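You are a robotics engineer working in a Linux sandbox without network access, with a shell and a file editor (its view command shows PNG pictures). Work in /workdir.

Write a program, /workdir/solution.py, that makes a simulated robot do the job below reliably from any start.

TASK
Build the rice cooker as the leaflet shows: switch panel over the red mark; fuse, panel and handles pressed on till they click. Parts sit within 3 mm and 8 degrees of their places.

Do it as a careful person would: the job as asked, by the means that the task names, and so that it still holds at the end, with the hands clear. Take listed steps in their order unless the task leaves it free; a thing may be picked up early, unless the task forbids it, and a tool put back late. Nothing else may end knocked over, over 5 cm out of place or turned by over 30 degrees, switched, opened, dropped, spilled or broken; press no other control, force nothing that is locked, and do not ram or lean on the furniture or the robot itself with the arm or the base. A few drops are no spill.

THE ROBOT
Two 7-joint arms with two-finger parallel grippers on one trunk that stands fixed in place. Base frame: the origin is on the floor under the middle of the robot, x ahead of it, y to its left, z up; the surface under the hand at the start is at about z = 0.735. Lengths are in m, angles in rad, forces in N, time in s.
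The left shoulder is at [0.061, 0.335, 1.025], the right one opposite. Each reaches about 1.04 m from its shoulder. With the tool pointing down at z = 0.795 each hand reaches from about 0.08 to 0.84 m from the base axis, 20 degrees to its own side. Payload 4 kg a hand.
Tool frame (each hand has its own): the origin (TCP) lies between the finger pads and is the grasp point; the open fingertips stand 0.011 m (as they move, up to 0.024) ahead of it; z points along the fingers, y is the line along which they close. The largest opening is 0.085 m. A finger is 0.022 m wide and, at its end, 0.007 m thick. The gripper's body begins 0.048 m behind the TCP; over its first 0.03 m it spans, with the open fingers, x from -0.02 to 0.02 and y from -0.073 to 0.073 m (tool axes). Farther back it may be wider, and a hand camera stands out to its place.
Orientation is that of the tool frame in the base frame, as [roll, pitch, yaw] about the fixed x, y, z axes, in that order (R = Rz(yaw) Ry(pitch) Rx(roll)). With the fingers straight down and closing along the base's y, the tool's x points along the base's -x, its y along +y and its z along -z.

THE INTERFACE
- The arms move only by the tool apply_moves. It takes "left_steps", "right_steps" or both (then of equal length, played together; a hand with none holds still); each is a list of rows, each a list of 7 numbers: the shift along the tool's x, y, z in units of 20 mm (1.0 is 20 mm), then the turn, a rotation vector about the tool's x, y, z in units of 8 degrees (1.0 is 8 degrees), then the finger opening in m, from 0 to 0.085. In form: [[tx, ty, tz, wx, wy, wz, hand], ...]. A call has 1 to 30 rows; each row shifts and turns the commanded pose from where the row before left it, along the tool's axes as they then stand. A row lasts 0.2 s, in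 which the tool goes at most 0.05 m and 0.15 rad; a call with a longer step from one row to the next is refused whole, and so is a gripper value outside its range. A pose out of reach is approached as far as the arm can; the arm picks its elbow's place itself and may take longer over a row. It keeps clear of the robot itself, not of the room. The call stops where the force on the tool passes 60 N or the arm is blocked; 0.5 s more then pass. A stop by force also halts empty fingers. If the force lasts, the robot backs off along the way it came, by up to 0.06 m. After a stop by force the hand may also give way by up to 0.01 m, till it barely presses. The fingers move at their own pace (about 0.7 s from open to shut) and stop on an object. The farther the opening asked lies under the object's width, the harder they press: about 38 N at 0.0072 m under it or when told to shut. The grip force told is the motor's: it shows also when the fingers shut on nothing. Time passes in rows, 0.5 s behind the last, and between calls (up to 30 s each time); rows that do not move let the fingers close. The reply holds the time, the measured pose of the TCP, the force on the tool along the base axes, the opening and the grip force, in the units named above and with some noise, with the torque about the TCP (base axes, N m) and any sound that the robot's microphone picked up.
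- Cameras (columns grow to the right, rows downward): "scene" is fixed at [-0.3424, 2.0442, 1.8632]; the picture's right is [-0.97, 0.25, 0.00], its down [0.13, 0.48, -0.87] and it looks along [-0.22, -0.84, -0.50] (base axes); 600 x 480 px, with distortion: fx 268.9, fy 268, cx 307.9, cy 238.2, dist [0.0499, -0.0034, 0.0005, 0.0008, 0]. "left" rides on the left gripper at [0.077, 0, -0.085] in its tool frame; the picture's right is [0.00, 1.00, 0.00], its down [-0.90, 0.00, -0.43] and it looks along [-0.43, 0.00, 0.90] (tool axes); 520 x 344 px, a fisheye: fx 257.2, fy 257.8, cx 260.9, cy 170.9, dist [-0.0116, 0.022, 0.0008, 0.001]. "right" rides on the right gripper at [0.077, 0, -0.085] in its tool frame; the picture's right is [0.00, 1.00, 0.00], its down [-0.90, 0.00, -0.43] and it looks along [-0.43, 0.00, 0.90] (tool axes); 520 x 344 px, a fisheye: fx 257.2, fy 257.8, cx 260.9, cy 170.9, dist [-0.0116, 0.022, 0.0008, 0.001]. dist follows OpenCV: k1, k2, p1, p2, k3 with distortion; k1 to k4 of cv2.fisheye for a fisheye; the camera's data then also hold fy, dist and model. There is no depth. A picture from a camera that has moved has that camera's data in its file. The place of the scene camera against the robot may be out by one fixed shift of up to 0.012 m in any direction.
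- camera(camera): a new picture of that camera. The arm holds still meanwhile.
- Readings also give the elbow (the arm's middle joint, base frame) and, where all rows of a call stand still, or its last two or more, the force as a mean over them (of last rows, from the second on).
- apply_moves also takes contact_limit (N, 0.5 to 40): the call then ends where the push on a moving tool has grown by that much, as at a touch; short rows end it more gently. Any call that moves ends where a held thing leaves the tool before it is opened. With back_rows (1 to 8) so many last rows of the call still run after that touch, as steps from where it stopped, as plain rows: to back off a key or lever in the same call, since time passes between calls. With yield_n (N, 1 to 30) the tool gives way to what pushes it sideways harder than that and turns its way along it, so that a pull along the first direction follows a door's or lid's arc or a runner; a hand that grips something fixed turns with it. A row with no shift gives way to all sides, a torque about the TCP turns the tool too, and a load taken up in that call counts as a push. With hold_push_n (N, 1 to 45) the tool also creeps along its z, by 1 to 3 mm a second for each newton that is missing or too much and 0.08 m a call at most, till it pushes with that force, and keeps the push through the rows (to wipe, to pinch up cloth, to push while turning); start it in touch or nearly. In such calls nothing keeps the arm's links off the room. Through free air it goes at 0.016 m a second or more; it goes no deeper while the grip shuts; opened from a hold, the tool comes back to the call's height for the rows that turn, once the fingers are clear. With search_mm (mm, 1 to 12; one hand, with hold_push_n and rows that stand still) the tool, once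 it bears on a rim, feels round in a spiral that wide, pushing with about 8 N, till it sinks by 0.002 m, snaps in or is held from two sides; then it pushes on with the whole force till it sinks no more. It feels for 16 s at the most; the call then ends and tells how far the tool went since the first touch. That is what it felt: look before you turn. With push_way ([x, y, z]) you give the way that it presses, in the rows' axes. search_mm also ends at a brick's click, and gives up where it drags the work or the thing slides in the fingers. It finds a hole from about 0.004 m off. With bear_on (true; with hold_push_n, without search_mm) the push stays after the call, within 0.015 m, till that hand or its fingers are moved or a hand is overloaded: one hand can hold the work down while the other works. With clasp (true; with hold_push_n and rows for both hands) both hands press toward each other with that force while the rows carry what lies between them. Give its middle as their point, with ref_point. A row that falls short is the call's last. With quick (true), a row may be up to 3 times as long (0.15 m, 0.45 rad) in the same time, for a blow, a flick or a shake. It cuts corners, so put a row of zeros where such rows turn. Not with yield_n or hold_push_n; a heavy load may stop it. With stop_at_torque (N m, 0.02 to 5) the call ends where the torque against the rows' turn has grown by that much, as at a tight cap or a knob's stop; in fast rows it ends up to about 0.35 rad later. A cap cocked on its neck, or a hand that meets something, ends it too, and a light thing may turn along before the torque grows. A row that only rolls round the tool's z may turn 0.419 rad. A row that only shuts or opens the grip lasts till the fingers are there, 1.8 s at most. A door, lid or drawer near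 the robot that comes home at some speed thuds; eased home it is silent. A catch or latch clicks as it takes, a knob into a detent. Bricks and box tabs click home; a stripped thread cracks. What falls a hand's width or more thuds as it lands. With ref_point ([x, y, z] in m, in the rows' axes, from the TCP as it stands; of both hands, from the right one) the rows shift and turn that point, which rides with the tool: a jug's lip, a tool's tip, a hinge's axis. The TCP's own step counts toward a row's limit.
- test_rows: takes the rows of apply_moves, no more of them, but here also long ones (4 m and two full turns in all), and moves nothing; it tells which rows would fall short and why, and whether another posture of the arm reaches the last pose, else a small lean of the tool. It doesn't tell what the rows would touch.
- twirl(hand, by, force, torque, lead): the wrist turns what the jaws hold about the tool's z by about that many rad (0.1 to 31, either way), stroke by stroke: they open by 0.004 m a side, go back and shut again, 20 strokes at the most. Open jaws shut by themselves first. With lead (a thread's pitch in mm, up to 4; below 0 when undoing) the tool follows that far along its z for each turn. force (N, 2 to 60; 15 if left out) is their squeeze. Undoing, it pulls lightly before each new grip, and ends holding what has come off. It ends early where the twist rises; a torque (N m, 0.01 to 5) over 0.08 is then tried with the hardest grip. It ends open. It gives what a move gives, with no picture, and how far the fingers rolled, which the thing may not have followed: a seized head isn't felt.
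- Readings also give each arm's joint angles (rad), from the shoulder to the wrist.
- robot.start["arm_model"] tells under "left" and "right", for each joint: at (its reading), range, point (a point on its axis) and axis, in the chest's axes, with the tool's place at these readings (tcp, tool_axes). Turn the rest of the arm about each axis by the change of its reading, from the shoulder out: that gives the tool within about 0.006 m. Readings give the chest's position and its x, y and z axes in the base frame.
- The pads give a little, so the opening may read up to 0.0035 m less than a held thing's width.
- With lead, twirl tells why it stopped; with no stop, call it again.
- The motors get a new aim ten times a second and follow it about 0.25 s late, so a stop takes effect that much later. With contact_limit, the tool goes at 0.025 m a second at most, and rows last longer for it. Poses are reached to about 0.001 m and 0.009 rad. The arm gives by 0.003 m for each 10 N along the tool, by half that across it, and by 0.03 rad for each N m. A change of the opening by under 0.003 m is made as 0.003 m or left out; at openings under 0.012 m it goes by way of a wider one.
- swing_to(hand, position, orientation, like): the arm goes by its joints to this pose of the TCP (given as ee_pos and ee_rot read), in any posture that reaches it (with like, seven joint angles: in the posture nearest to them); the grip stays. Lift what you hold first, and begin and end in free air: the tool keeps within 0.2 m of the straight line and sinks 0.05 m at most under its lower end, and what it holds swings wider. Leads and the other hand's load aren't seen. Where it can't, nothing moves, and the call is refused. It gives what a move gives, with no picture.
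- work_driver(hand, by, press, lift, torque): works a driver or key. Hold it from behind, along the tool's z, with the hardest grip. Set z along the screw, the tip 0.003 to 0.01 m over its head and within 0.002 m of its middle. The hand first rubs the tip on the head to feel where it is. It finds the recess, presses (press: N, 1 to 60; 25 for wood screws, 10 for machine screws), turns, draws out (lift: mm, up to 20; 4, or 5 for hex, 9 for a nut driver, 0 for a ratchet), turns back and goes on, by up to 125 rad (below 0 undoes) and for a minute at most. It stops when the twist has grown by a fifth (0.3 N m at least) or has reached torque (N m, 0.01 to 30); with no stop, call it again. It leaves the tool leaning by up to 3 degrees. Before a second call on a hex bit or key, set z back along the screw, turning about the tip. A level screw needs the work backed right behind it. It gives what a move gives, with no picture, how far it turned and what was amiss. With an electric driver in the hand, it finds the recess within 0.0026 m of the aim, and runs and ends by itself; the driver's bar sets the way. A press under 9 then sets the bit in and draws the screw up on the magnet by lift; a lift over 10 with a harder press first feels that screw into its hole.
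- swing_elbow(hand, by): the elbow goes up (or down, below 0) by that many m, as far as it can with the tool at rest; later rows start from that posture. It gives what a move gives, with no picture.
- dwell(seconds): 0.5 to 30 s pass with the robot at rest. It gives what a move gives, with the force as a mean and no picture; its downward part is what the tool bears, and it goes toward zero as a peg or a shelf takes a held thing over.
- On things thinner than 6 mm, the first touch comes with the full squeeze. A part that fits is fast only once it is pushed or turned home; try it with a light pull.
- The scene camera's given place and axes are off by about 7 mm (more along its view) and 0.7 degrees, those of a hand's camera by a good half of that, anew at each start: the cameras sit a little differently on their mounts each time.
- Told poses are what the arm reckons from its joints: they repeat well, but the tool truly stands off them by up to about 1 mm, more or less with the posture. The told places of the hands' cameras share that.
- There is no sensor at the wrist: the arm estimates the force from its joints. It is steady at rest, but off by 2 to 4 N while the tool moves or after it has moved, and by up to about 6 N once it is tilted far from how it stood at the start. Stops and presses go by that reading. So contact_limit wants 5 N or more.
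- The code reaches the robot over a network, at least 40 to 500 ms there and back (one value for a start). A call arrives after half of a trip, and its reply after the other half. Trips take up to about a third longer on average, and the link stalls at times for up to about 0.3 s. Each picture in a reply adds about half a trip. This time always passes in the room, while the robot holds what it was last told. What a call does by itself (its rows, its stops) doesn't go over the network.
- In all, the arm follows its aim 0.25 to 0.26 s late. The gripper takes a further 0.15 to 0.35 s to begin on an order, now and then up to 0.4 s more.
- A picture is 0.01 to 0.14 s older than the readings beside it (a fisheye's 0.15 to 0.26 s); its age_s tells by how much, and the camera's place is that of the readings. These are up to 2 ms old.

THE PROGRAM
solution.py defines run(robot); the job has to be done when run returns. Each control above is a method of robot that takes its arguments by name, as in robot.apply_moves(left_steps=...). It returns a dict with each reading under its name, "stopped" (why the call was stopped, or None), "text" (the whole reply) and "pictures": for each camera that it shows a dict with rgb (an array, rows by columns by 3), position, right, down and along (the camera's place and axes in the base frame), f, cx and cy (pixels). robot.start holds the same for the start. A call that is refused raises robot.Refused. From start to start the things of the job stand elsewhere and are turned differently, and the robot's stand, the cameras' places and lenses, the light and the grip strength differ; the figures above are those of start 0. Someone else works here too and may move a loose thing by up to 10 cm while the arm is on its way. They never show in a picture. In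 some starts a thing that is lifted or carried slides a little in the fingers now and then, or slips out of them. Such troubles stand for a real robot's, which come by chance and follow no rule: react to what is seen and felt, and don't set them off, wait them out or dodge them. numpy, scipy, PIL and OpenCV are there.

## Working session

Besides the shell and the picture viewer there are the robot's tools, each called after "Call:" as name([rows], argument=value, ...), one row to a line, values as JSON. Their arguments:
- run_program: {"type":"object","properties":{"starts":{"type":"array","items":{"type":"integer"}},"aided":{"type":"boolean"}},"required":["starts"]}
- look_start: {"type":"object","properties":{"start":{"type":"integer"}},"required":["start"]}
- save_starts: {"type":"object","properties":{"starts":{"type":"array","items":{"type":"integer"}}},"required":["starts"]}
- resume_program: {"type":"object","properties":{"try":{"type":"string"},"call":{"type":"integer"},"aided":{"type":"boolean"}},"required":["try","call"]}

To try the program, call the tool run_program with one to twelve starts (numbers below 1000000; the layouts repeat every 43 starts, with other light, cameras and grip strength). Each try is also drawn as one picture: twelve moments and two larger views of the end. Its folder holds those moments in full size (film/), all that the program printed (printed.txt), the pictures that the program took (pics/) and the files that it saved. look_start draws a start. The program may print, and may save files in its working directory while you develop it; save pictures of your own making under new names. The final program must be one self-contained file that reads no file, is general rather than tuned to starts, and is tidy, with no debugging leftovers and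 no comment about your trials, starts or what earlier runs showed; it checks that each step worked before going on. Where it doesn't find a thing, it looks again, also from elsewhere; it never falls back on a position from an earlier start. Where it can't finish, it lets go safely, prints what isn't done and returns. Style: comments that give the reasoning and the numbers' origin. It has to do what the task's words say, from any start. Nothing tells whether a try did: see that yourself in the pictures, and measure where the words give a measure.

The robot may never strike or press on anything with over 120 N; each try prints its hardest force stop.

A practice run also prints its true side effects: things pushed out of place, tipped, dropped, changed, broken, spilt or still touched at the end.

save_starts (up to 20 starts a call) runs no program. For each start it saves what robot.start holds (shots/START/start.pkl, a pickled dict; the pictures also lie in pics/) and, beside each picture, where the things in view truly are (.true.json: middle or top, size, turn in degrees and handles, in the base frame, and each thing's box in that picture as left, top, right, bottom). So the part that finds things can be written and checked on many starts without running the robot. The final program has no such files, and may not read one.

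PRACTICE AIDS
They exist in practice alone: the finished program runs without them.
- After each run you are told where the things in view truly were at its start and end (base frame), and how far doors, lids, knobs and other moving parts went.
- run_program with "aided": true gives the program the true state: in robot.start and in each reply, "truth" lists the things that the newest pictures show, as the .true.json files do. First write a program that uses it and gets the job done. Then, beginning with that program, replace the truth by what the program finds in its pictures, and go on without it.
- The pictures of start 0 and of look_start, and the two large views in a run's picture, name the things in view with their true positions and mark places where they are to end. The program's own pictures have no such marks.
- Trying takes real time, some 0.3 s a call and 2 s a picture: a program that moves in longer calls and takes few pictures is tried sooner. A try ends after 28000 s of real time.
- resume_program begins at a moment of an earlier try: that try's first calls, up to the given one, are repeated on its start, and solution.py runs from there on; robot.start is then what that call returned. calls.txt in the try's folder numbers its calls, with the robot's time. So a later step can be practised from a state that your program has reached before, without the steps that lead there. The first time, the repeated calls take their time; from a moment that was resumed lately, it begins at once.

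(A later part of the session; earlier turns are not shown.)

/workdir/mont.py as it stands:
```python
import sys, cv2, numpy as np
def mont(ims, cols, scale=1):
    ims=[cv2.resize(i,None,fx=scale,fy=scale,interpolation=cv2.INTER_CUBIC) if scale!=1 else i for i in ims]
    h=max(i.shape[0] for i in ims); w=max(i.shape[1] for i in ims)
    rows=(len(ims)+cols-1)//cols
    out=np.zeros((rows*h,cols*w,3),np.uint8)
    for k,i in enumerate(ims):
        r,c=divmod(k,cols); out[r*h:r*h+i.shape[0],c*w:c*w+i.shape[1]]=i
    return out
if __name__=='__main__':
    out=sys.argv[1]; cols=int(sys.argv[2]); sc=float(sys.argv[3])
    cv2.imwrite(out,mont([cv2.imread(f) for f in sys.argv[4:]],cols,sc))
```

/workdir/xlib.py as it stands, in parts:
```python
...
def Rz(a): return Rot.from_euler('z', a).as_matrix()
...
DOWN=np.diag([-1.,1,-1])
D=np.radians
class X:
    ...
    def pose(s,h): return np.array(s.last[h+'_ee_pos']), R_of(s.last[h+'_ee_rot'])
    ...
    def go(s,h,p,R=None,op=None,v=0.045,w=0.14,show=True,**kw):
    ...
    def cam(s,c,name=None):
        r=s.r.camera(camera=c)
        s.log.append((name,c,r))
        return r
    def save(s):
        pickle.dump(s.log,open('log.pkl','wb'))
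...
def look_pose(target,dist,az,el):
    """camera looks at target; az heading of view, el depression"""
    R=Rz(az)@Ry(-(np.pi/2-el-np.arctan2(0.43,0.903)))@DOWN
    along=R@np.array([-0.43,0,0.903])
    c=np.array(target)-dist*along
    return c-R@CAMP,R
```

Call:
run_program(starts=[0], aided=true)

```text
start 0: the program ran to its end; ended at 8 s after 6 calls; force stops 0; side effects: none; picture: runs/003_start0/film.png
truly, at the start (base frame, m): rice cooker base middle [0.624, -0.098, 0.748], turned -98.0 degrees; ceramic post middle [0.381, 0.036, 0.746], turned 8.0 degrees; ceramic post middle [0.437, 0.021, 0.746], turned 138.0 degrees; ceramic post middle [0.517, -0.238, 0.746], turned 51.0 degrees; switch arm middle [0.391, -0.163, 0.739], turned -162.0 degrees; sensor spring middle [0.651, -0.224, 0.741], turned 68.0 degrees; heating plate middle [0.386, 0.161, 0.745], turned -135.0 degrees; pot sensor middle [0.754, -0.191, 0.743], turned -153.0 degrees; rice cooker shell middle [0.608, 0.115, 0.785], turned -89.0 degrees; inner pot middle [0.715, -0.36, 0.78], turned -90.0 degrees; rice cooker lid middle [0.464, -0.358, 0.756], turned -97.0 degrees; thermal fuse middle [0.753, -0.069, 0.741], turned 67.0 degrees; switch panel middle [0.482, -0.07, 0.743], turned -115.0 degrees; side handle middle [0.373, -0.073, 0.744], turned -145.0 degrees; side handle middle [0.595, -0.263, 0.744], turned -42.0 degrees; steel thumb nut middle [0.535, 0.313, 0.741], turned -90.0 degrees
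truly, at the end (base frame, m): rice cooker base middle [0.624, -0.098, 0.748], turned -98.0 degrees; ceramic post middle [0.381, 0.036, 0.746], turned 8.0 degrees; ceramic post middle [0.437, 0.021, 0.746], turned 138.0 degrees; ceramic post middle [0.517, -0.238, 0.746], turned 51.0 degrees; switch arm middle [0.391, -0.163, 0.739], turned -162.0 degrees; sensor spring middle [0.651, -0.224, 0.741], turned 68.0 degrees; heating plate middle [0.386, 0.161, 0.745], turned -135.0 degrees; pot sensor middle [0.754, -0.191, 0.743], turned -153.0 degrees; rice cooker shell middle [0.608, 0.115, 0.785], turned -89.0 degrees; inner pot middle [0.715, -0.36, 0.78], turned -90.0 degrees; rice cooker lid middle [0.464, -0.358, 0.756], turned -97.0 degrees; thermal fuse middle [0.753, -0.069, 0.741], turned 67.0 degrees; switch panel middle [0.482, -0.07, 0.743], turned -115.0 degrees; side handle middle [0.373, -0.073, 0.744], turned -145.0 degrees; side handle middle [0.595, -0.263, 0.744], turned -42.0 degrees; rice cooker leaflet middle [0.896, -0.105, 0.868], turned -90.0 degrees
['Refused', 'start']
go left [0.45 0.35 1.02] err [-0.3  0.4 -0.2] 0.27 F [-1.2, 0.4, -0.2] op 0.0853 t 1.9 None []
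time_s: 1.9
left_ee_pos: [0.4497, 0.3504, 1.0198]
left_ee_rot: [-3.138, 0.002, -3.141]
left_ft_force: [-1.2, 0.4, -0.2]
left_torque: [0.1, -0.11, -0.08]
left_opening: 0.0853
left_grip_force: 0.1
left_joint angles: [-0.517, 0.278, -0.592, 1.674, 0.159, 1.237, 3.032]
left_elbow: [0.1538, 0.391, 1.43]
right_ee_pos: [0.5224, -0.347, 0.9963]
right_ee_rot: [-3.142, 0.002, -3.14]
right_ft_force: [-0.2, 0.3, 1.0]
right_torque: [-0.06, -0.12, 0.06]
right_opening: 0.0853
right_grip_force: 0.0
right_joint angles: [0.527, 0.499, 0.887, 1.531, -0.396, 1.3, -2.733]
right_elbow: [0.242, -0.2332, 1.392]
left joints allow a turn about the tool's z of: [0.0, -6.283]
chest position: [0.0001, 0.0, 1.0248]
chest axes: [[1.0, 0.0, 0.0], [0.0, 1.0, 0.0], [0.0, 0.0, 1.0]]
dict_keys(['stopped', 'text', 'time_s', 'left_ee_pos', 'left_ee_rot', 'left_ft_force', 'left_torque', 'left_opening', 'left_grip_force', 'left_joint angles', 'left_elbow', 'right_ee_pos', 'right_ee_rot', 'right_ft_force', 'right_torque', 'right_opening', 'right_grip_force', 'right_joint angles', 'right_elbow', "left joints allow a turn about the tool's z of", 'chest position', 'chest axes', 'truth', 'pictures'])
go right [ 0.7595 -0.15    1.0461] err [ 0.4 -0.3  0.1] 0.3 F [-1.0, -1.2, -0.5] op 0.0853 t 4.1 None []
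taken dict_keys(['stopped', 'text', 'taken', 'truth', 'pictures'])
go right [ 0.8135 -0.2     1.0839] err [-38.4  35.2 -26.5] 10.58 F [-2.1, -0.7, 0.5] op 0.0853 t 6.6 None []
```

```bash
cd /workdir; ls -R runs/003_start0; cat runs/003_start0/calls.txt; python3 - <<'E'
import cv2,glob
from mont import mont
fs=sorted(glob.glob('runs/003_start0/pics/*right.png'))
print(fs)
cv2.imwrite('v/a.png',mont([cv2.imread(f)[::-1,::-1] for f in fs[-2:]],1,2.5))
E
```

```text
runs/003_start0:
calls.txt
film
film.png
log.pkl
pics
printed.txt
solution.py

runs/003_start0/film:
00_0s.png
01_0s.png
02_7s.png
03_7s.png
04_7s.png
05_7s.png
06_7s.png
07_7s.png
08_7s.png
09_7s.png
10_8s.png
11_8s.png

runs/003_start0/pics:
000_left.json
000_left.png
000_right.json
000_right.png
000_scene.json
000_scene.png
003_right.json
003_right.png
006_right.json
006_right.png
007_scene.json
007_scene.png
1 1.9 s apply_moves
2 4.1 s apply_moves
3 4.5 s camera
4 6.6 s apply_moves
5 6.9 s camera
6 7.4 s camera
['runs/003_start0/pics/000_right.png', 'runs/003_start0/pics/003_right.png', 'runs/003_start0/pics/006_right.png']
```

View /workdir/v/a.png

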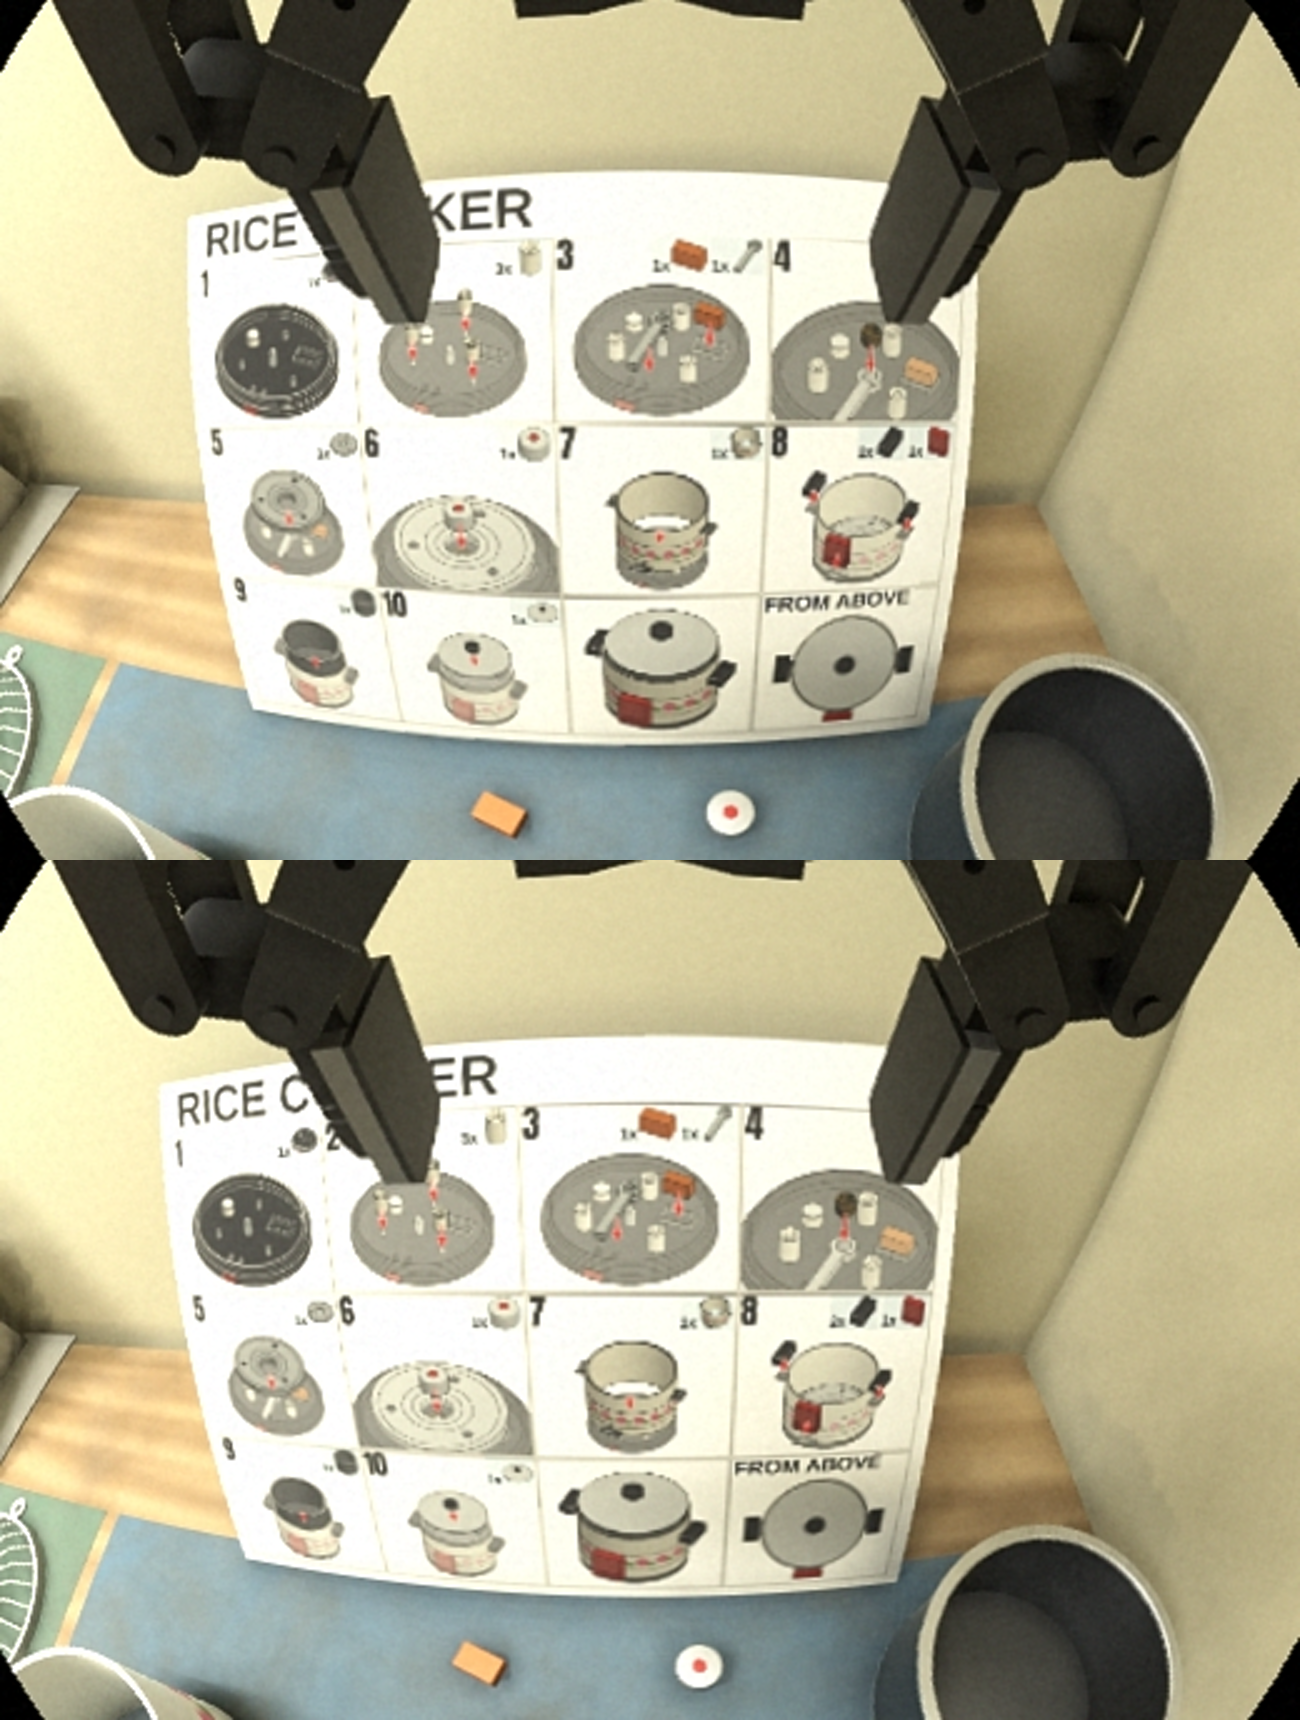

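```bash
cd /workdir; cat > t1.py <<'E'
def run(robot):
    x=X(robot)
    x.go('left',[0.45,0.35,1.02])
    p,R=look_pose([0.9,-0.15,0.87],0.33,0,D(40))
    x.go('right',p,R)
    for y,tx,z in [(-0.2,0.91,0.89),(-0.105,0.91,0.89),(-0.01,0.91,0.89),(-0.01,0.875,0.84),(-0.105,0.875,0.84),(-0.2,0.875,0.84)]:
        p,R=look_pose([tx,y,z],0.19,0,D(42))
        x.go('right',p,R,contact_limit=None) if False else x.go('right',p,R)
        x.cam('right','leaf')
    x.go('right',[0.6,-0.15,1.0],DOWN)
    b=[0.624,-0.098,0.745]
    for az,el,d in [(0,90,0.2),(0,90,0.15),(0,60,0.17),(45,55,0.2),(90,55,0.2),(-45,55,0.22)]:
        p,R=look_pose(b,d,D(az),D(el))
        if p[2]<0.8: print('low',p)
        x.go('right',p,R); x.cam('right','base')
    x.save()
E
cat xlib.py t1.py > solution.py
```

```text
(no output)
```

Call:
run_program(starts=[0], aided=true)

```text
start 0: the program ran to its end; ended at 32 s after 27 calls; force stops 0; side effects: none; picture: runs/004_start0/film.png
truly, at the start (base frame, m): rice cooker base middle [0.624, -0.098, 0.748], turned -98.0 degrees; ceramic post middle [0.381, 0.036, 0.746], turned 8.0 degrees; ceramic post middle [0.437, 0.021, 0.746], turned 138.0 degrees; ceramic post middle [0.517, -0.238, 0.746], turned 51.0 degrees; switch arm middle [0.391, -0.163, 0.739], turned -162.0 degrees; sensor spring middle [0.651, -0.224, 0.741], turned 68.0 degrees; heating plate middle [0.386, 0.161, 0.745], turned -135.0 degrees; pot sensor middle [0.754, -0.191, 0.743], turned -153.0 degrees; rice cooker shell middle [0.608, 0.115, 0.785], turned -89.0 degrees; inner pot middle [0.715, -0.36, 0.78], turned -90.0 degrees; rice cooker lid middle [0.464, -0.358, 0.756], turned -97.0 degrees; thermal fuse middle [0.753, -0.069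, 0.741], turned 67.0 degrees; switch panel middle [0.482, -0.07, 0.743], turned -115.0 degrees; side handle middle [0.373, -0.073, 0.744], turned -145.0 degrees; side handle middle [0.595, -0.263, 0.744], turned -42.0 degrees; steel thumb nut middle [0.535, 0.313, 0.741], turned -90.0 degrees
truly, at the end (base frame, m): rice cooker base middle [0.624, -0.098, 0.748], turned -98.0 degrees; ceramic post middle [0.381, 0.036, 0.746], turned 8.0 degrees; ceramic post middle [0.437, 0.021, 0.746], turned 138.0 degrees; ceramic post middle [0.517, -0.238, 0.746], turned 51.0 degrees; switch arm middle [0.391, -0.163, 0.739], turned -162.0 degrees; sensor spring middle [0.651, -0.224, 0.741], turned 68.0 degrees; heating plate middle [0.386, 0.161, 0.745], turned -135.0 degrees; pot sensor middle [0.754, -0.191, 0.743], turned -153.0 degrees; rice cooker shell middle [0.608, 0.115, 0.785], turned -89.0 degrees; inner pot middle [0.715, -0.36, 0.78], turned -90.0 degrees; rice cooker lid middle [0.464, -0.358, 0.756], turned -97.0 degrees; thermal fuse middle [0.753, -0.069, 0.741], turned 67.0 degrees; switch panel middle [0.482, -0.07, 0.743], turned -115.0 degrees; side handle middle [0.373, -0.073, 0.744], turned -145.0 degrees; side handle middle [0.595, -0.263, 0.744], turned -42.0 degrees; steel thumb nut middle [0.48, 0.313, 0.741], turned -90.0 degrees
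go left [0.45 0.35 1.02] err [-0.3  0.4 -0.2] 0.27 F [-1.2, 0.4, -0.2] op 0.0853 t 1.9 None []
go right [ 0.7525 -0.15    1.0368] err [ 0.3  0.6 -0.1] 0.49 F [-1.6, -0.7, -0.4] op 0.0853 t 4.1 None []
go right [ 0.8725 -0.2     0.9682] err [-34.1  14.5  19.7] 1.05 F [-2.0, -0.4, 0.2] op 0.0853 t 6.3 None []
go right [ 0.8725 -0.105   0.9682] err [-33.6 -79.5  18.8] 1.05 F [-0.5, 0.2, -0.5] op 0.0853 t 7.7 None []
go right [ 0.8725 -0.01    0.9682] err [ -34.1 -169.3   18.7] 1.55 F [0.4, -1.0, -0.9] op 0.0853 t 9.3 None []
go right [ 0.8375 -0.01    0.9182] err [   0.6 -162.3   65.6] 1.59 F [0.0, -1.7, -1.1] op 0.0853 t 10.9 None []
go right [ 0.8375 -0.105   0.9182] err [ -0.6 -59.6  55.7] 1.59 F [-1.0, 0.1, 0.3] op 0.0853 t 12.5 None []
go right [ 0.8375 -0.2     0.9182] err [0.3 0.4 1.2] 0.1 F [-0.2, 0.7, 0.1] op 0.0853 t 14.4 None []
go right [ 0.6  -0.15  1.  ] err [-0.3  1.  -0.4] 0.52 F [0.4, 0.8, 0.1] op 0.0853 t 16.9 None []
go right [ 0.657  -0.098   0.8352] err [-29.4 -25.6  76.3] 12.06 F [-0.7, -1.8, 1.3] op 0.0853 t 18.6 None []
low [ 0.65697591 -0.098       0.78517514]
go right [ 0.657  -0.098   0.7852] err [-28.2 -24.5 114.9] 11.1 F [-1.5, -0.9, -0.3] op 0.0853 t 20.1 None []
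go right [ 0.6225 -0.098   0.8136] err [ 0.5 -1.1 -0.1] 0.29 F [-1.6, -0.9, -0.2] op 0.0853 t 22.1 None []
go right [ 0.6065 -0.1155  0.8378] err [-0.3  0.6  0.7] 0.22 F [-0.3, -0.6, -0.2] op 0.0853 t 24.6 None []
go right [ 0.624  -0.1227  0.8378] err [-0.5  0.  -0.7] 0.49 F [0.2, -0.4, 0.3] op 0.0853 t 27.1 None []
go right [ 0.5984 -0.0724  0.8542] err [  5.7 -10.7  -4.4] 30.17 F [-1.0, -0.7, -0.7] op 0.0853 t 31.2 None []
```

```bash
cd /workdir; python3 - <<'E'
import cv2,glob
from mont import mont
fs=sorted(glob.glob('runs/004_start0/pics/*right.png'))
print(fs)
cv2.imwrite('v/a.png',mont([cv2.imread(f)[::-1,::-1] for f in [fs[3],fs[6]]],1,2.5))
cv2.imwrite('v/b.png',mont([cv2.imread(f) for f in fs[9:]],2,2))
E
```

```text
['runs/004_start0/pics/000_right.png', 'runs/004_start0/pics/005_right.png', 'runs/004_start0/pics/007_right.png', 'runs/004_start0/pics/009_right.png', 'runs/004_start0/pics/011_right.png', 'runs/004_start0/pics/014_right.png', 'runs/004_start0/pics/016_right.png', 'runs/004_start0/pics/020_right.png', 'runs/004_start0/pics/022_right.png', 'runs/004_start0/pics/025_right.png', 'runs/004_start0/pics/027_right.png', 'runs/004_start0/pics/029_right.png', 'runs/004_start0/pics/032_right.png']
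```

View /workdir/v/a.png

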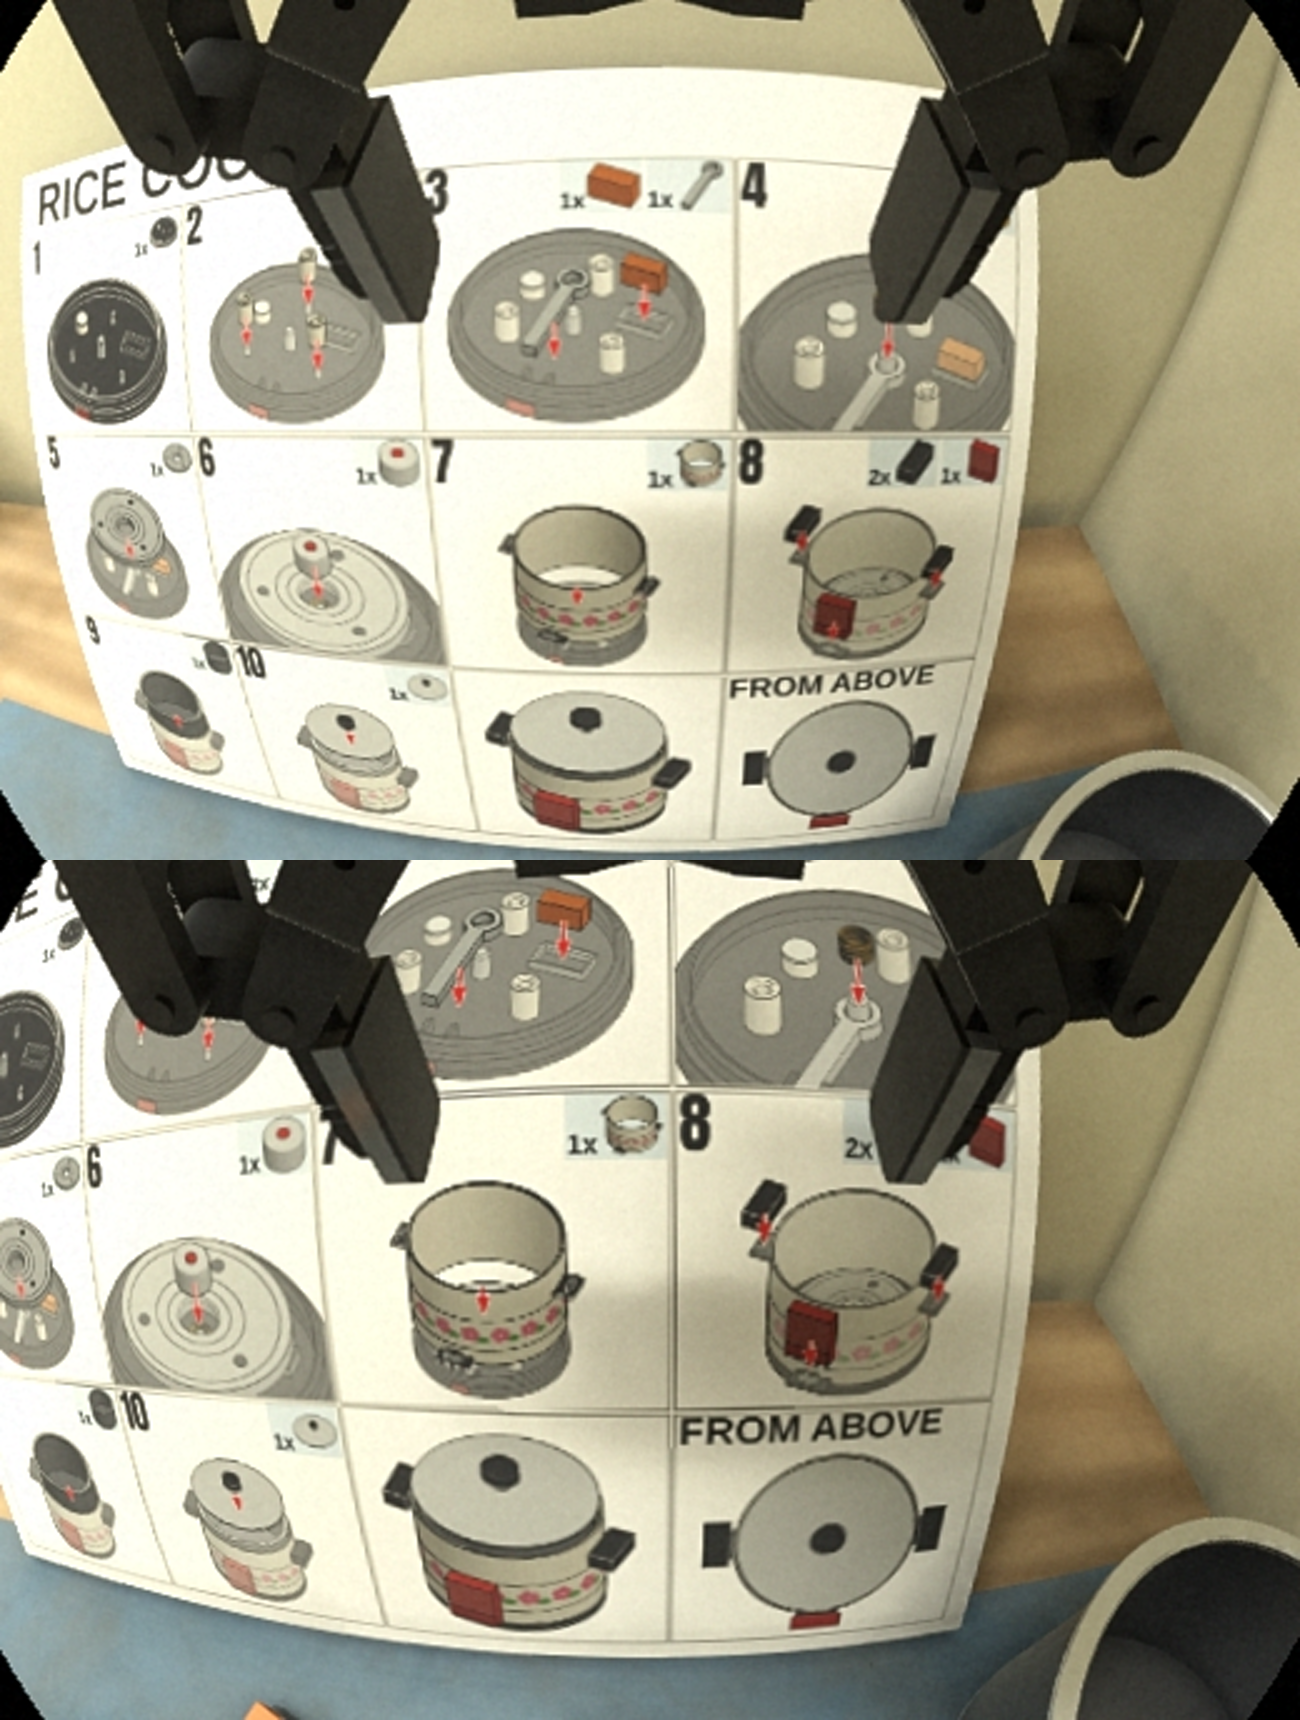

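View /workdir/v/b.png

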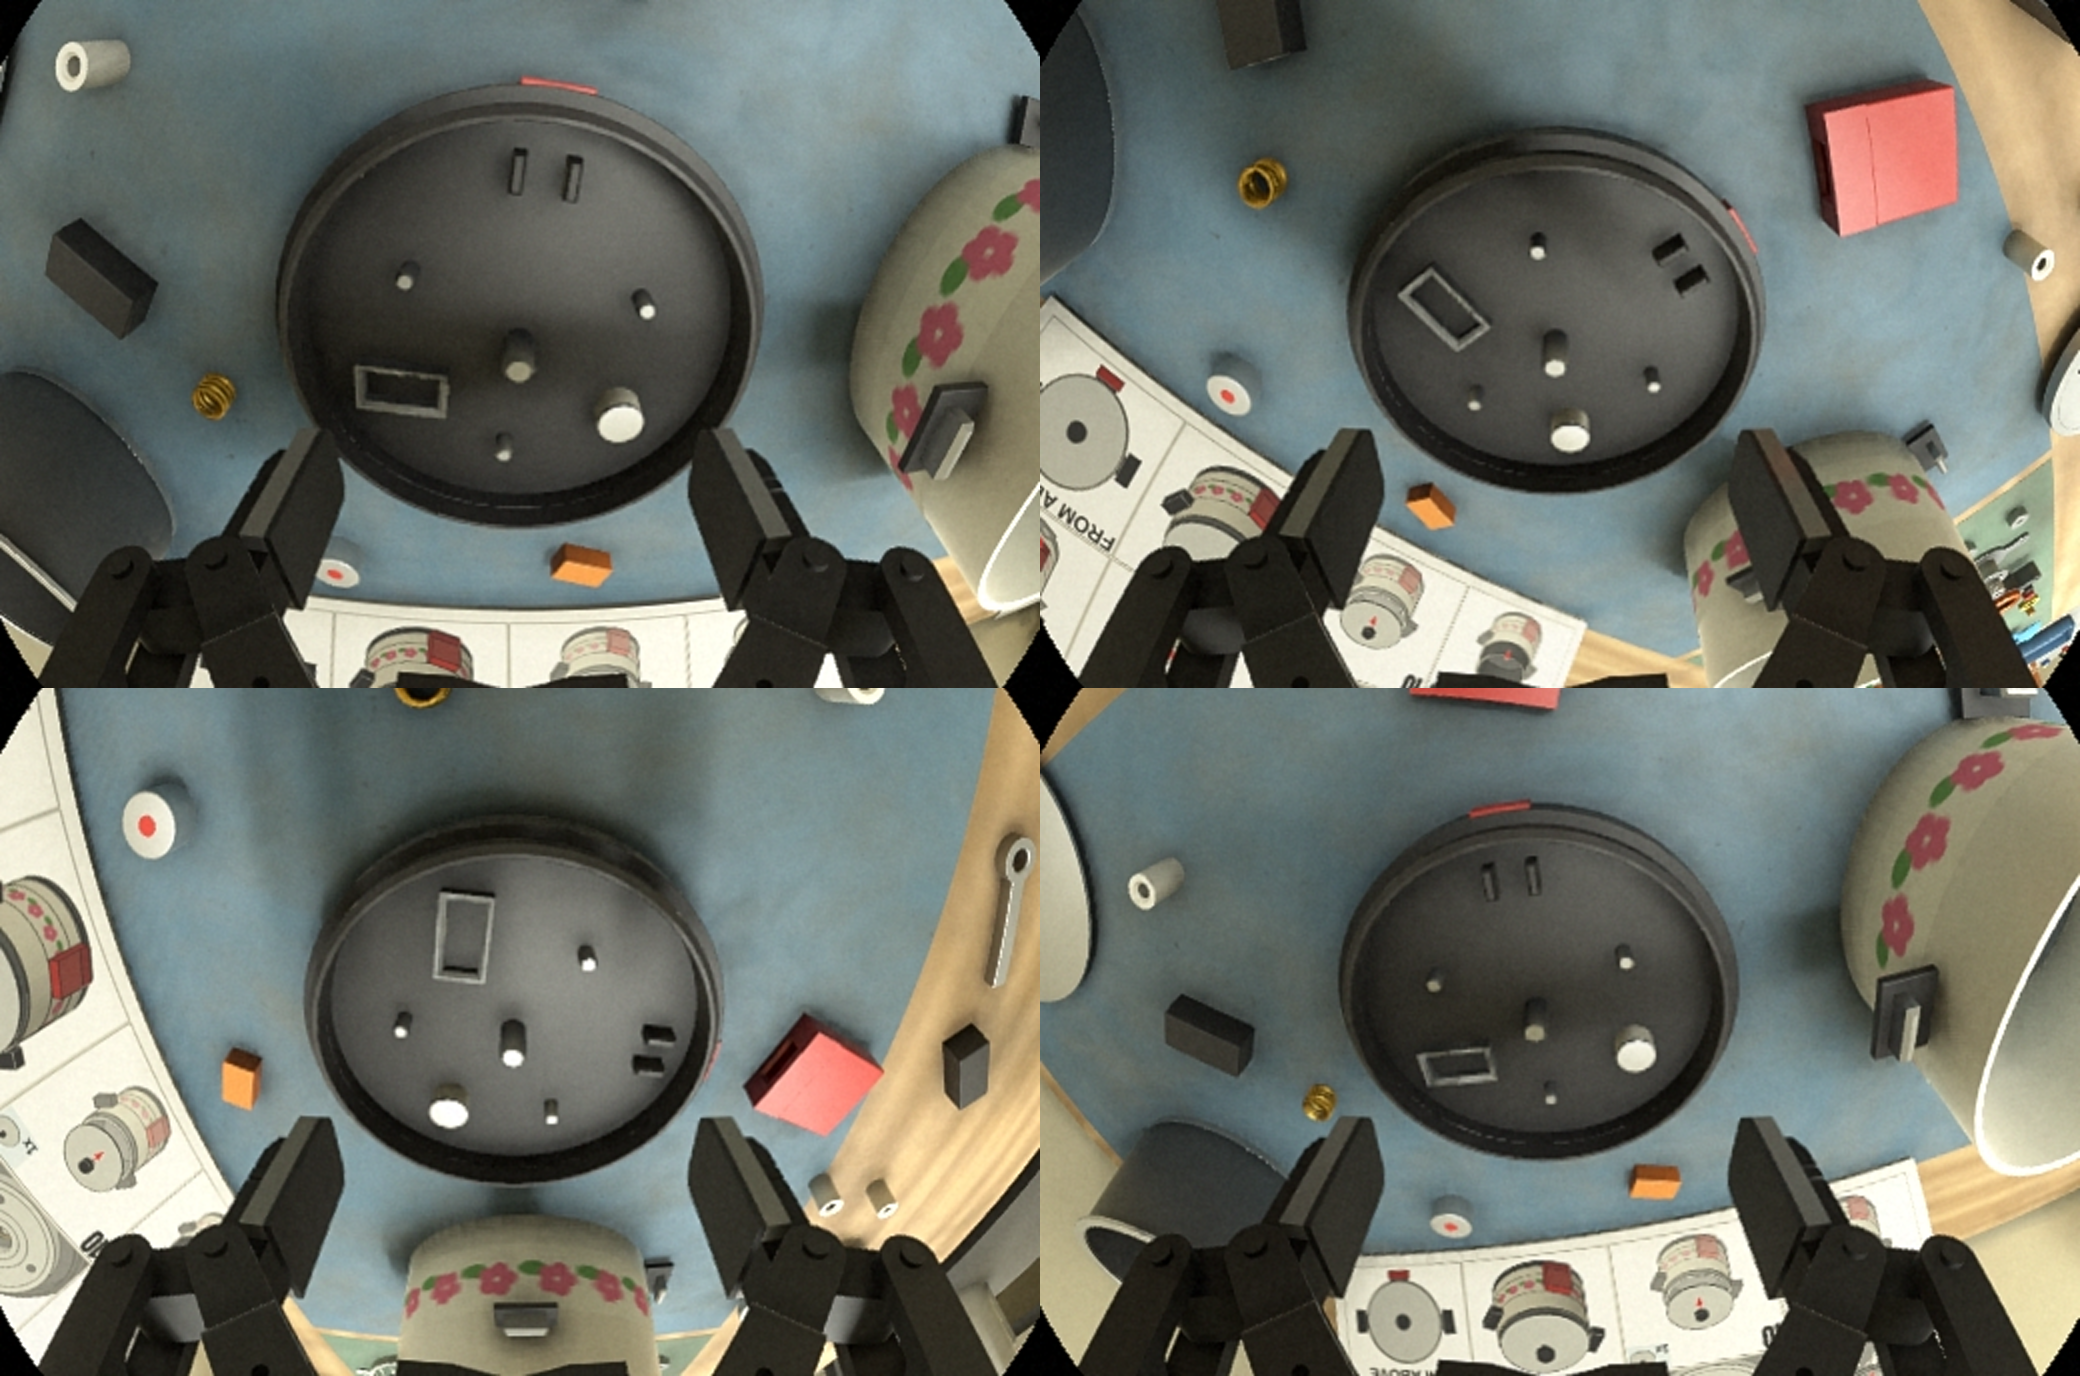

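```bash
cd /workdir; cat > kin.py <<'E'
class Kin:
    def __init__(s,m,chest):
        s.at=np.array(m['at']); s.lim=np.array(m['range'])
        s.ax=np.array(m['axis']); s.ax/=np.linalg.norm(s.ax,axis=1)[:,None]
        s.pt=np.array(m['point'])+chest; s.tcp=np.array(m['tcp'])+chest
        s.R0=Rot.from_matrix(np.array(m['tool_axes']).T).as_matrix()
    def fk(s,q):
        R=np.eye(3);t=np.zeros(3);P=[];A=[]
        Rs=Rot.from_rotvec(s.ax*(q-s.at)[:,None]).as_matrix()
        for i in range(7):
            P.append(R@s.pt[i]+t);A.append(R@s.ax[i])
            t=t+R@(s.pt[i]-Rs[i]@s.pt[i]);R=R@Rs[i]
        return R@s.tcp+t,R@s.R0,np.array(P),np.array(A)
    def ik(s,q,p,R,it=30):
        q=np.array(q,float)
        for k in range(it):
            p0,R0,P,A=s.fk(q)
            e=np.r_[p-p0,Rot.from_matrix(R@R0.T).as_rotvec()]
            if np.abs(e).max()<1e-4:break
            J=np.r_[np.cross(A,p0-P).T,A.T]
            dq=J.T@np.linalg.solve(J@J.T+1e-4*np.eye(6),e)
            q+=dq*min(1,0.3/np.abs(dq).max())
        return q,np.abs(e).max()
def swing_twist(R):
    z=R[:,2]; c=np.cross([0,0,-1],z); n=np.linalg.norm(c)
    sw=c/n*np.arctan2(n,-z[2]) if n>1e-9 else np.zeros(3)
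    M=Rot.from_rotvec(-sw).as_matrix()@R@DOWN
    return sw,np.arctan2(M[1,0],M[0,0])
def from_st(sw,tw): return Rot.from_rotvec(sw).as_matrix()@Rz(tw)@DOWN
class Y(X):
    def __init__(s,robot):
        X.__init__(s,robot)
        s.k={h:Kin(robot.start['arm_model'][h],np.array(robot.start['chest position'])) for h in('left','right')}
        s.moves=[]
    def path(s,h,p,R,k,v,w):
        p0,R0=s.pose(h); s0,t0=swing_twist(R0); s1,t1=swing_twist(R)
        dt=(t1-t0+np.pi)%(2*np.pi)-np.pi+2*np.pi*k
        n=int(max(1,np.ceil(np.linalg.norm(p-p0)/v),np.ceil((np.linalg.norm(s1-s0)+abs(dt))/w)))
        return [(p0+(p-p0)*u,from_st(s0+(s1-s0)*u,t0+dt*u)) for u in np.arange(n+1)/n]
    def go(s,h,p,R=None,op=None,v=0.045,w=0.14,show=True,**kw):
        p=np.array(p,float)
        if R is None:R=s.pose(h)[1]
        if op is not None: s.open[h]=op
        q=np.array(s.last[h+'_joint angles'])
        pa=s.path(h,p,R,0,v,w)
        for a,b in pa: q,e=s.k[h].ik(q,a,b)
        if abs(q[6])>np.pi:
            best=None
            for k in(-1,1):
                q2=np.array(s.last[h+'_joint angles']);pb=s.path(h,p,R,k,v,w)
                for a,b in pb: q2,e=s.k[h].ik(q2,a,b)
                if abs(q2[6])<abs(q[6]): q=q2;pa=pb
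        rows=[]
        for (a,A),(b,B) in zip(pa,pa[1:]):
            rows.append([float(x) for x in [*(A.T@(b-a)/0.02),*(Rot.from_matrix(A.T@B).as_rotvec()/D(8)),s.open[h]]])
        for i in range(0,len(rows),30):
            s.last=s.r.apply_moves(**{h+'_steps':rows[i:i+30]},**kw)
            if s.last['stopped']: break
        p1,R1=s.pose(h)
        s.moves.append((h,p,R,q,{k:v for k,v in s.last.items() if k not in('pictures','truth')}))
        if show: print('go',h[0],np.round(p,3),'err',np.round((p1-p)*1000,1),round(np.degrees(Rot.from_matrix(R1.T@R).magnitude()),2),'q',np.round(s.last[h+'_joint angles'],2),'pred',np.round(q[[0,2,6]],2),'F',s.last[h+'_ft_force'],s.last['stopped'] or '')
        return s.last
    def cam(s,c,name=None):
        r=s.r.camera(camera=c)
        s.log.append((name,c,r['pictures'][c],{k:v for k,v in s.last.items() if k not in('pictures','truth')},r.get('truth')))
        return r
    def save(s):
        pickle.dump((s.log,s.moves),open('log.pkl','wb'))
E
cat > t1.py <<'E'
def run(robot):
    x=Y(robot)
    x.go('left',[0.35,0.4,1.02],Rz(D(-30))@DOWN)
    def look(name,t,views,h='right'):
        for az,el,d in views:
            p,R=look_pose(t,d,D(az),D(el))
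            x.go(h,p,R); x.cam(h,name)
    x.go('right',[0.55,-0.15,0.95],Rz(D(20))@DOWN)
    look('base',[0.624,-0.098,0.745],[(20,64.5,0.2),(20,45,0.18),(65,50,0.18),(110,64.5,0.19),(110,90,0.19),(180,70,0.19),(225,75,0.19),(270,90,0.22)])
    x.go('right',[0.55,-0.2,0.9],Rz(D(120))@DOWN)
    look('post',[0.517,-0.238,0.746],[(120,90,0.15),(120,64.5,0.14),(30,45,0.14)])
    look('spring',[0.651,-0.224,0.741],[(30,45,0.14),(30,85,0.15)])
    look('sensor',[0.754,-0.191,0.743],[(30,64,0.15),(30,40,0.14)])
    look('fuse',[0.753,-0.069,0.741],[(40,50,0.15),(70,40,0.15)])
    x.go('right',[0.5,-0.1,0.9],Rz(D(40))@DOWN)
    look('panel',[0.482,-0.07,0.743],[(60,64,0.15),(110,40,0.16),(155,40,0.16)])
    look('arm',[0.391,-0.163,0.739],[(155,64,0.15),(110,90,0.15),(110,40,0.15)])
    look('handle',[0.373,-0.073,0.744],[(110,40,0.15),(110,80,0.15)])
    x.go('right',[0.45,-0.2,0.95],Rz(D(40))@DOWN)
    look('lid',[0.464,-0.358,0.756],[(90,80,0.25),(120,40,0.22)])
    look('pot',[0.715,-0.36,0.8],[(40,80,0.25),(30,40,0.25)])
    x.go('right',[0.45,-0.3,1.0],Rz(D(40))@DOWN)
    look('plate',[0.386,0.161,0.745],[(-40,64,0.2),(-90,90,0.18),(-90,35,0.18)],'left')
    x.go('left',[0.45,0.15,0.95],Rz(D(-40))@DOWN)
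    look('shell',[0.608,0.115,0.8],[(-30,64,0.27),(-90,80,0.25),(-90,45,0.25),(-30,40,0.25)],'left')
    x.save()
E
cat xlib.py kin.py t1.py > solution.py
```

```text
(no output)
```

Call:
run_program(starts=[0], aided=true)

```text
start 0: the program ran to its end; ended at 132 s after 80 calls; force stops 0; side effects: none; picture: runs/005_start0/film.png
truly, at the start (base frame, m): rice cooker base middle [0.624, -0.098, 0.748], turned -98.0 degrees; ceramic post middle [0.381, 0.036, 0.746], turned 8.0 degrees; ceramic post middle [0.437, 0.021, 0.746], turned 138.0 degrees; ceramic post middle [0.517, -0.238, 0.746], turned 51.0 degrees; switch arm middle [0.391, -0.163, 0.739], turned -162.0 degrees; sensor spring middle [0.651, -0.224, 0.741], turned 68.0 degrees; heating plate middle [0.386, 0.161, 0.745], turned -135.0 degrees; pot sensor middle [0.754, -0.191, 0.743], turned -153.0 degrees; rice cooker shell middle [0.608, 0.115, 0.785], turned -89.0 degrees; inner pot middle [0.715, -0.36, 0.78], turned -90.0 degrees; rice cooker lid middle [0.464, -0.358, 0.756], turned -97.0 degrees; thermal fuse middle [0.753, -0.069, 0.741], turned 67.0 degrees; switch panel middle [0.482, -0.07, 0.743], turned -115.0 degrees; side handle middle [0.373, -0.073, 0.744], turned -145.0 degrees; side handle middle [0.595, -0.263, 0.744], turned -42.0 degrees; steel thumb nut middle [0.535, 0.313, 0.741], turned -90.0 degrees
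truly, at the end (base frame, m): rice cooker base middle [0.624, -0.098, 0.748], turned -98.0 degrees; ceramic post middle [0.381, 0.036, 0.746], turned 8.0 degrees; ceramic post middle [0.437, 0.021, 0.746], turned 138.0 degrees; ceramic post middle [0.517, -0.238, 0.746], turned 51.0 degrees; switch arm middle [0.391, -0.163, 0.739], turned -162.0 degrees; sensor spring middle [0.651, -0.224, 0.741], turned 68.0 degrees; heating plate middle [0.386, 0.161, 0.745], turned -135.0 degrees; pot sensor middle [0.754, -0.191, 0.743], turned -153.0 degrees; rice cooker shell middle [0.608, 0.115, 0.785], turned -89.0 degrees; inner pot middle [0.717, -0.361, 0.78], turned -91.0 degrees; rice cooker lid middle [0.464, -0.358, 0.756], turned -97.0 degrees; thermal fuse middle [0.753, -0.069, 0.741], turned 67.0 degrees; switch panel middle [0.482, -0.07, 0.743], turned -115.0 degrees; side handle middle [0.373, -0.073, 0.744], turned -145.0 degrees; side handle middle [0.595, -0.263, 0.744], turned -42.0 degrees; steel thumb nut middle [0.535, 0.313, 0.741], turned -90.0 degrees
082  0.795] err [-0.1 -0.5 -0.8] 0.18 q [ 0.2   0.65 -0.19  2.07 -0.67  0.53 -0.97] pred [ 0.2  -0.19 -0.98] F [0.3, -3.9, 0.6] 
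go r [ 0.364 -0.049  0.789] err [ 0.  -0.2  1.6] 0.57 q [ 1.25  0.74  0.51  1.85 -0.15  0.75 -1.94] pred [ 1.25  0.5  -1.95] F [-1.0, -1.9, 0.6] 
go r [ 0.45 -0.2   0.95] err [0.2 1.6 0.2] 0.48 q [ 0.95  0.43  0.88  1.79 -0.36  1.09 -2.38] pred [ 0.94  0.88 -2.38] F [0.3, -1.8, -0.1] 
go r [ 0.464 -0.35   0.9  ] err [-0.4 -0.4  0.3] 0.26 q [ 0.66  0.49  0.72  1.89 -0.06  0.87 -1.54] pred [ 0.67  0.73 -1.53] F [-2.3, -0.4, 0.4] 
go r [ 0.496 -0.413  0.852] err [-5.2 29.5 14. ] 13.22 q [ 0.01  0.62  0.35  1.66 -0.35  1.09 -0.6 ] pred [-0.21  0.27 -0.4 ] F [0.0, -0.4, -0.1] stopped in row 9 (right hand): the arm was blocked (forearm on something outside); the commanded pose is now the measured one
go r [ 0.721 -0.355  0.944] err [-22.1  -6.2  -9.2] 8.36 q [ 0.04  1.23  0.65  0.11 -0.5   2.02 -2.24] pred [-0.06  1.06 -2.54] F [-0.1, -1.7, 0.6] 
go r [ 0.64  -0.403  0.915] err [10.5 17.9  3.6] 6.09 q [ 0.14  0.67  0.6   1.49 -0.77  0.99 -1.82] pred [ 0.04  0.52 -1.73] F [-0.4, -1.3, -0.4] stopped in row 7 (right hand): the arm was blocked; the commanded pose is now the measured one
go r [ 0.45 -0.3   1.  ] err [-0.1 -2.3  0.3] 0.48 q [ 0.68  0.28  0.79  1.76 -0.22  1.18 -2.28] pred [ 0.69  0.81 -2.27] F [0.0, -1.1, -0.9] 
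go l [0.378 0.167 0.841] err [-0.7 -0.7  0.1] 0.27 q [ 0.56  0.43  0.12  2.1  -0.08  0.61 -2.83] pred [ 0.55  0.1  -2.83] F [-0.4, -0.4, 0.3] 
go l [0.386 0.128 0.815] err [0.2 0.1 1.4] 0.26 q [ 0.85  0.71  0.08  1.77  0.3   1.   -2.56] pred [ 0.84  0.06 -2.57] F [-0.8, 0.7, -1.7] 
go l [0.386 0.2   0.812] err [ 0.7  0.3 -0.5] 0.49 q [-0.6   0.72 -0.74  2.23 -0.16  0.34 -1.41] pred [-0.59 -0.73 -1.39] F [-0.2, -1.2, 0.2] 
go l [0.45 0.15 0.95] err [1.1 1.  0.7] 0.4 q [ 0.33  0.39 -0.13  1.7   0.06  1.05 -2.93] pred [ 0.35 -0.11 -2.92] F [-0.6, 0.2, -1.0] 
go l [0.573 0.135 0.958] err [-0.2 -0.1 -1.3] 0.27 q [ 0.35  0.63 -0.01  1.26  0.    1.25 -2.98] pred [ 0.32 -0.07 -3.01] F [-0.1, -0.3, -0.8] 
go l [0.608 0.107 0.944] err [-0.1  0.   0.1] 0.2 q [ 0.45  0.86 -0.14  0.89  0.34  1.54 -2.15] pred [ 0.45 -0.14 -2.16] F [-0.5, -0.3, -0.8] 
go l [0.608 0.191 0.922] err [ 0.  -0.8  1.1] 0.4 q [-0.17  0.73 -0.44  1.32 -0.05  1.08 -1.7 ] pred [-0.17 -0.43 -1.7 ] F [-2.4, -0.7, 1.2] 
go l [0.533 0.158 0.915] err [-0.5  0.7 -0.3] 0.28 q [ 0.24  0.37 -0.05  1.98 -0.22  0.38 -2.72] pred [ 0.22 -0.08 -2.76] F [-0.2, 0.0, -1.1]
```

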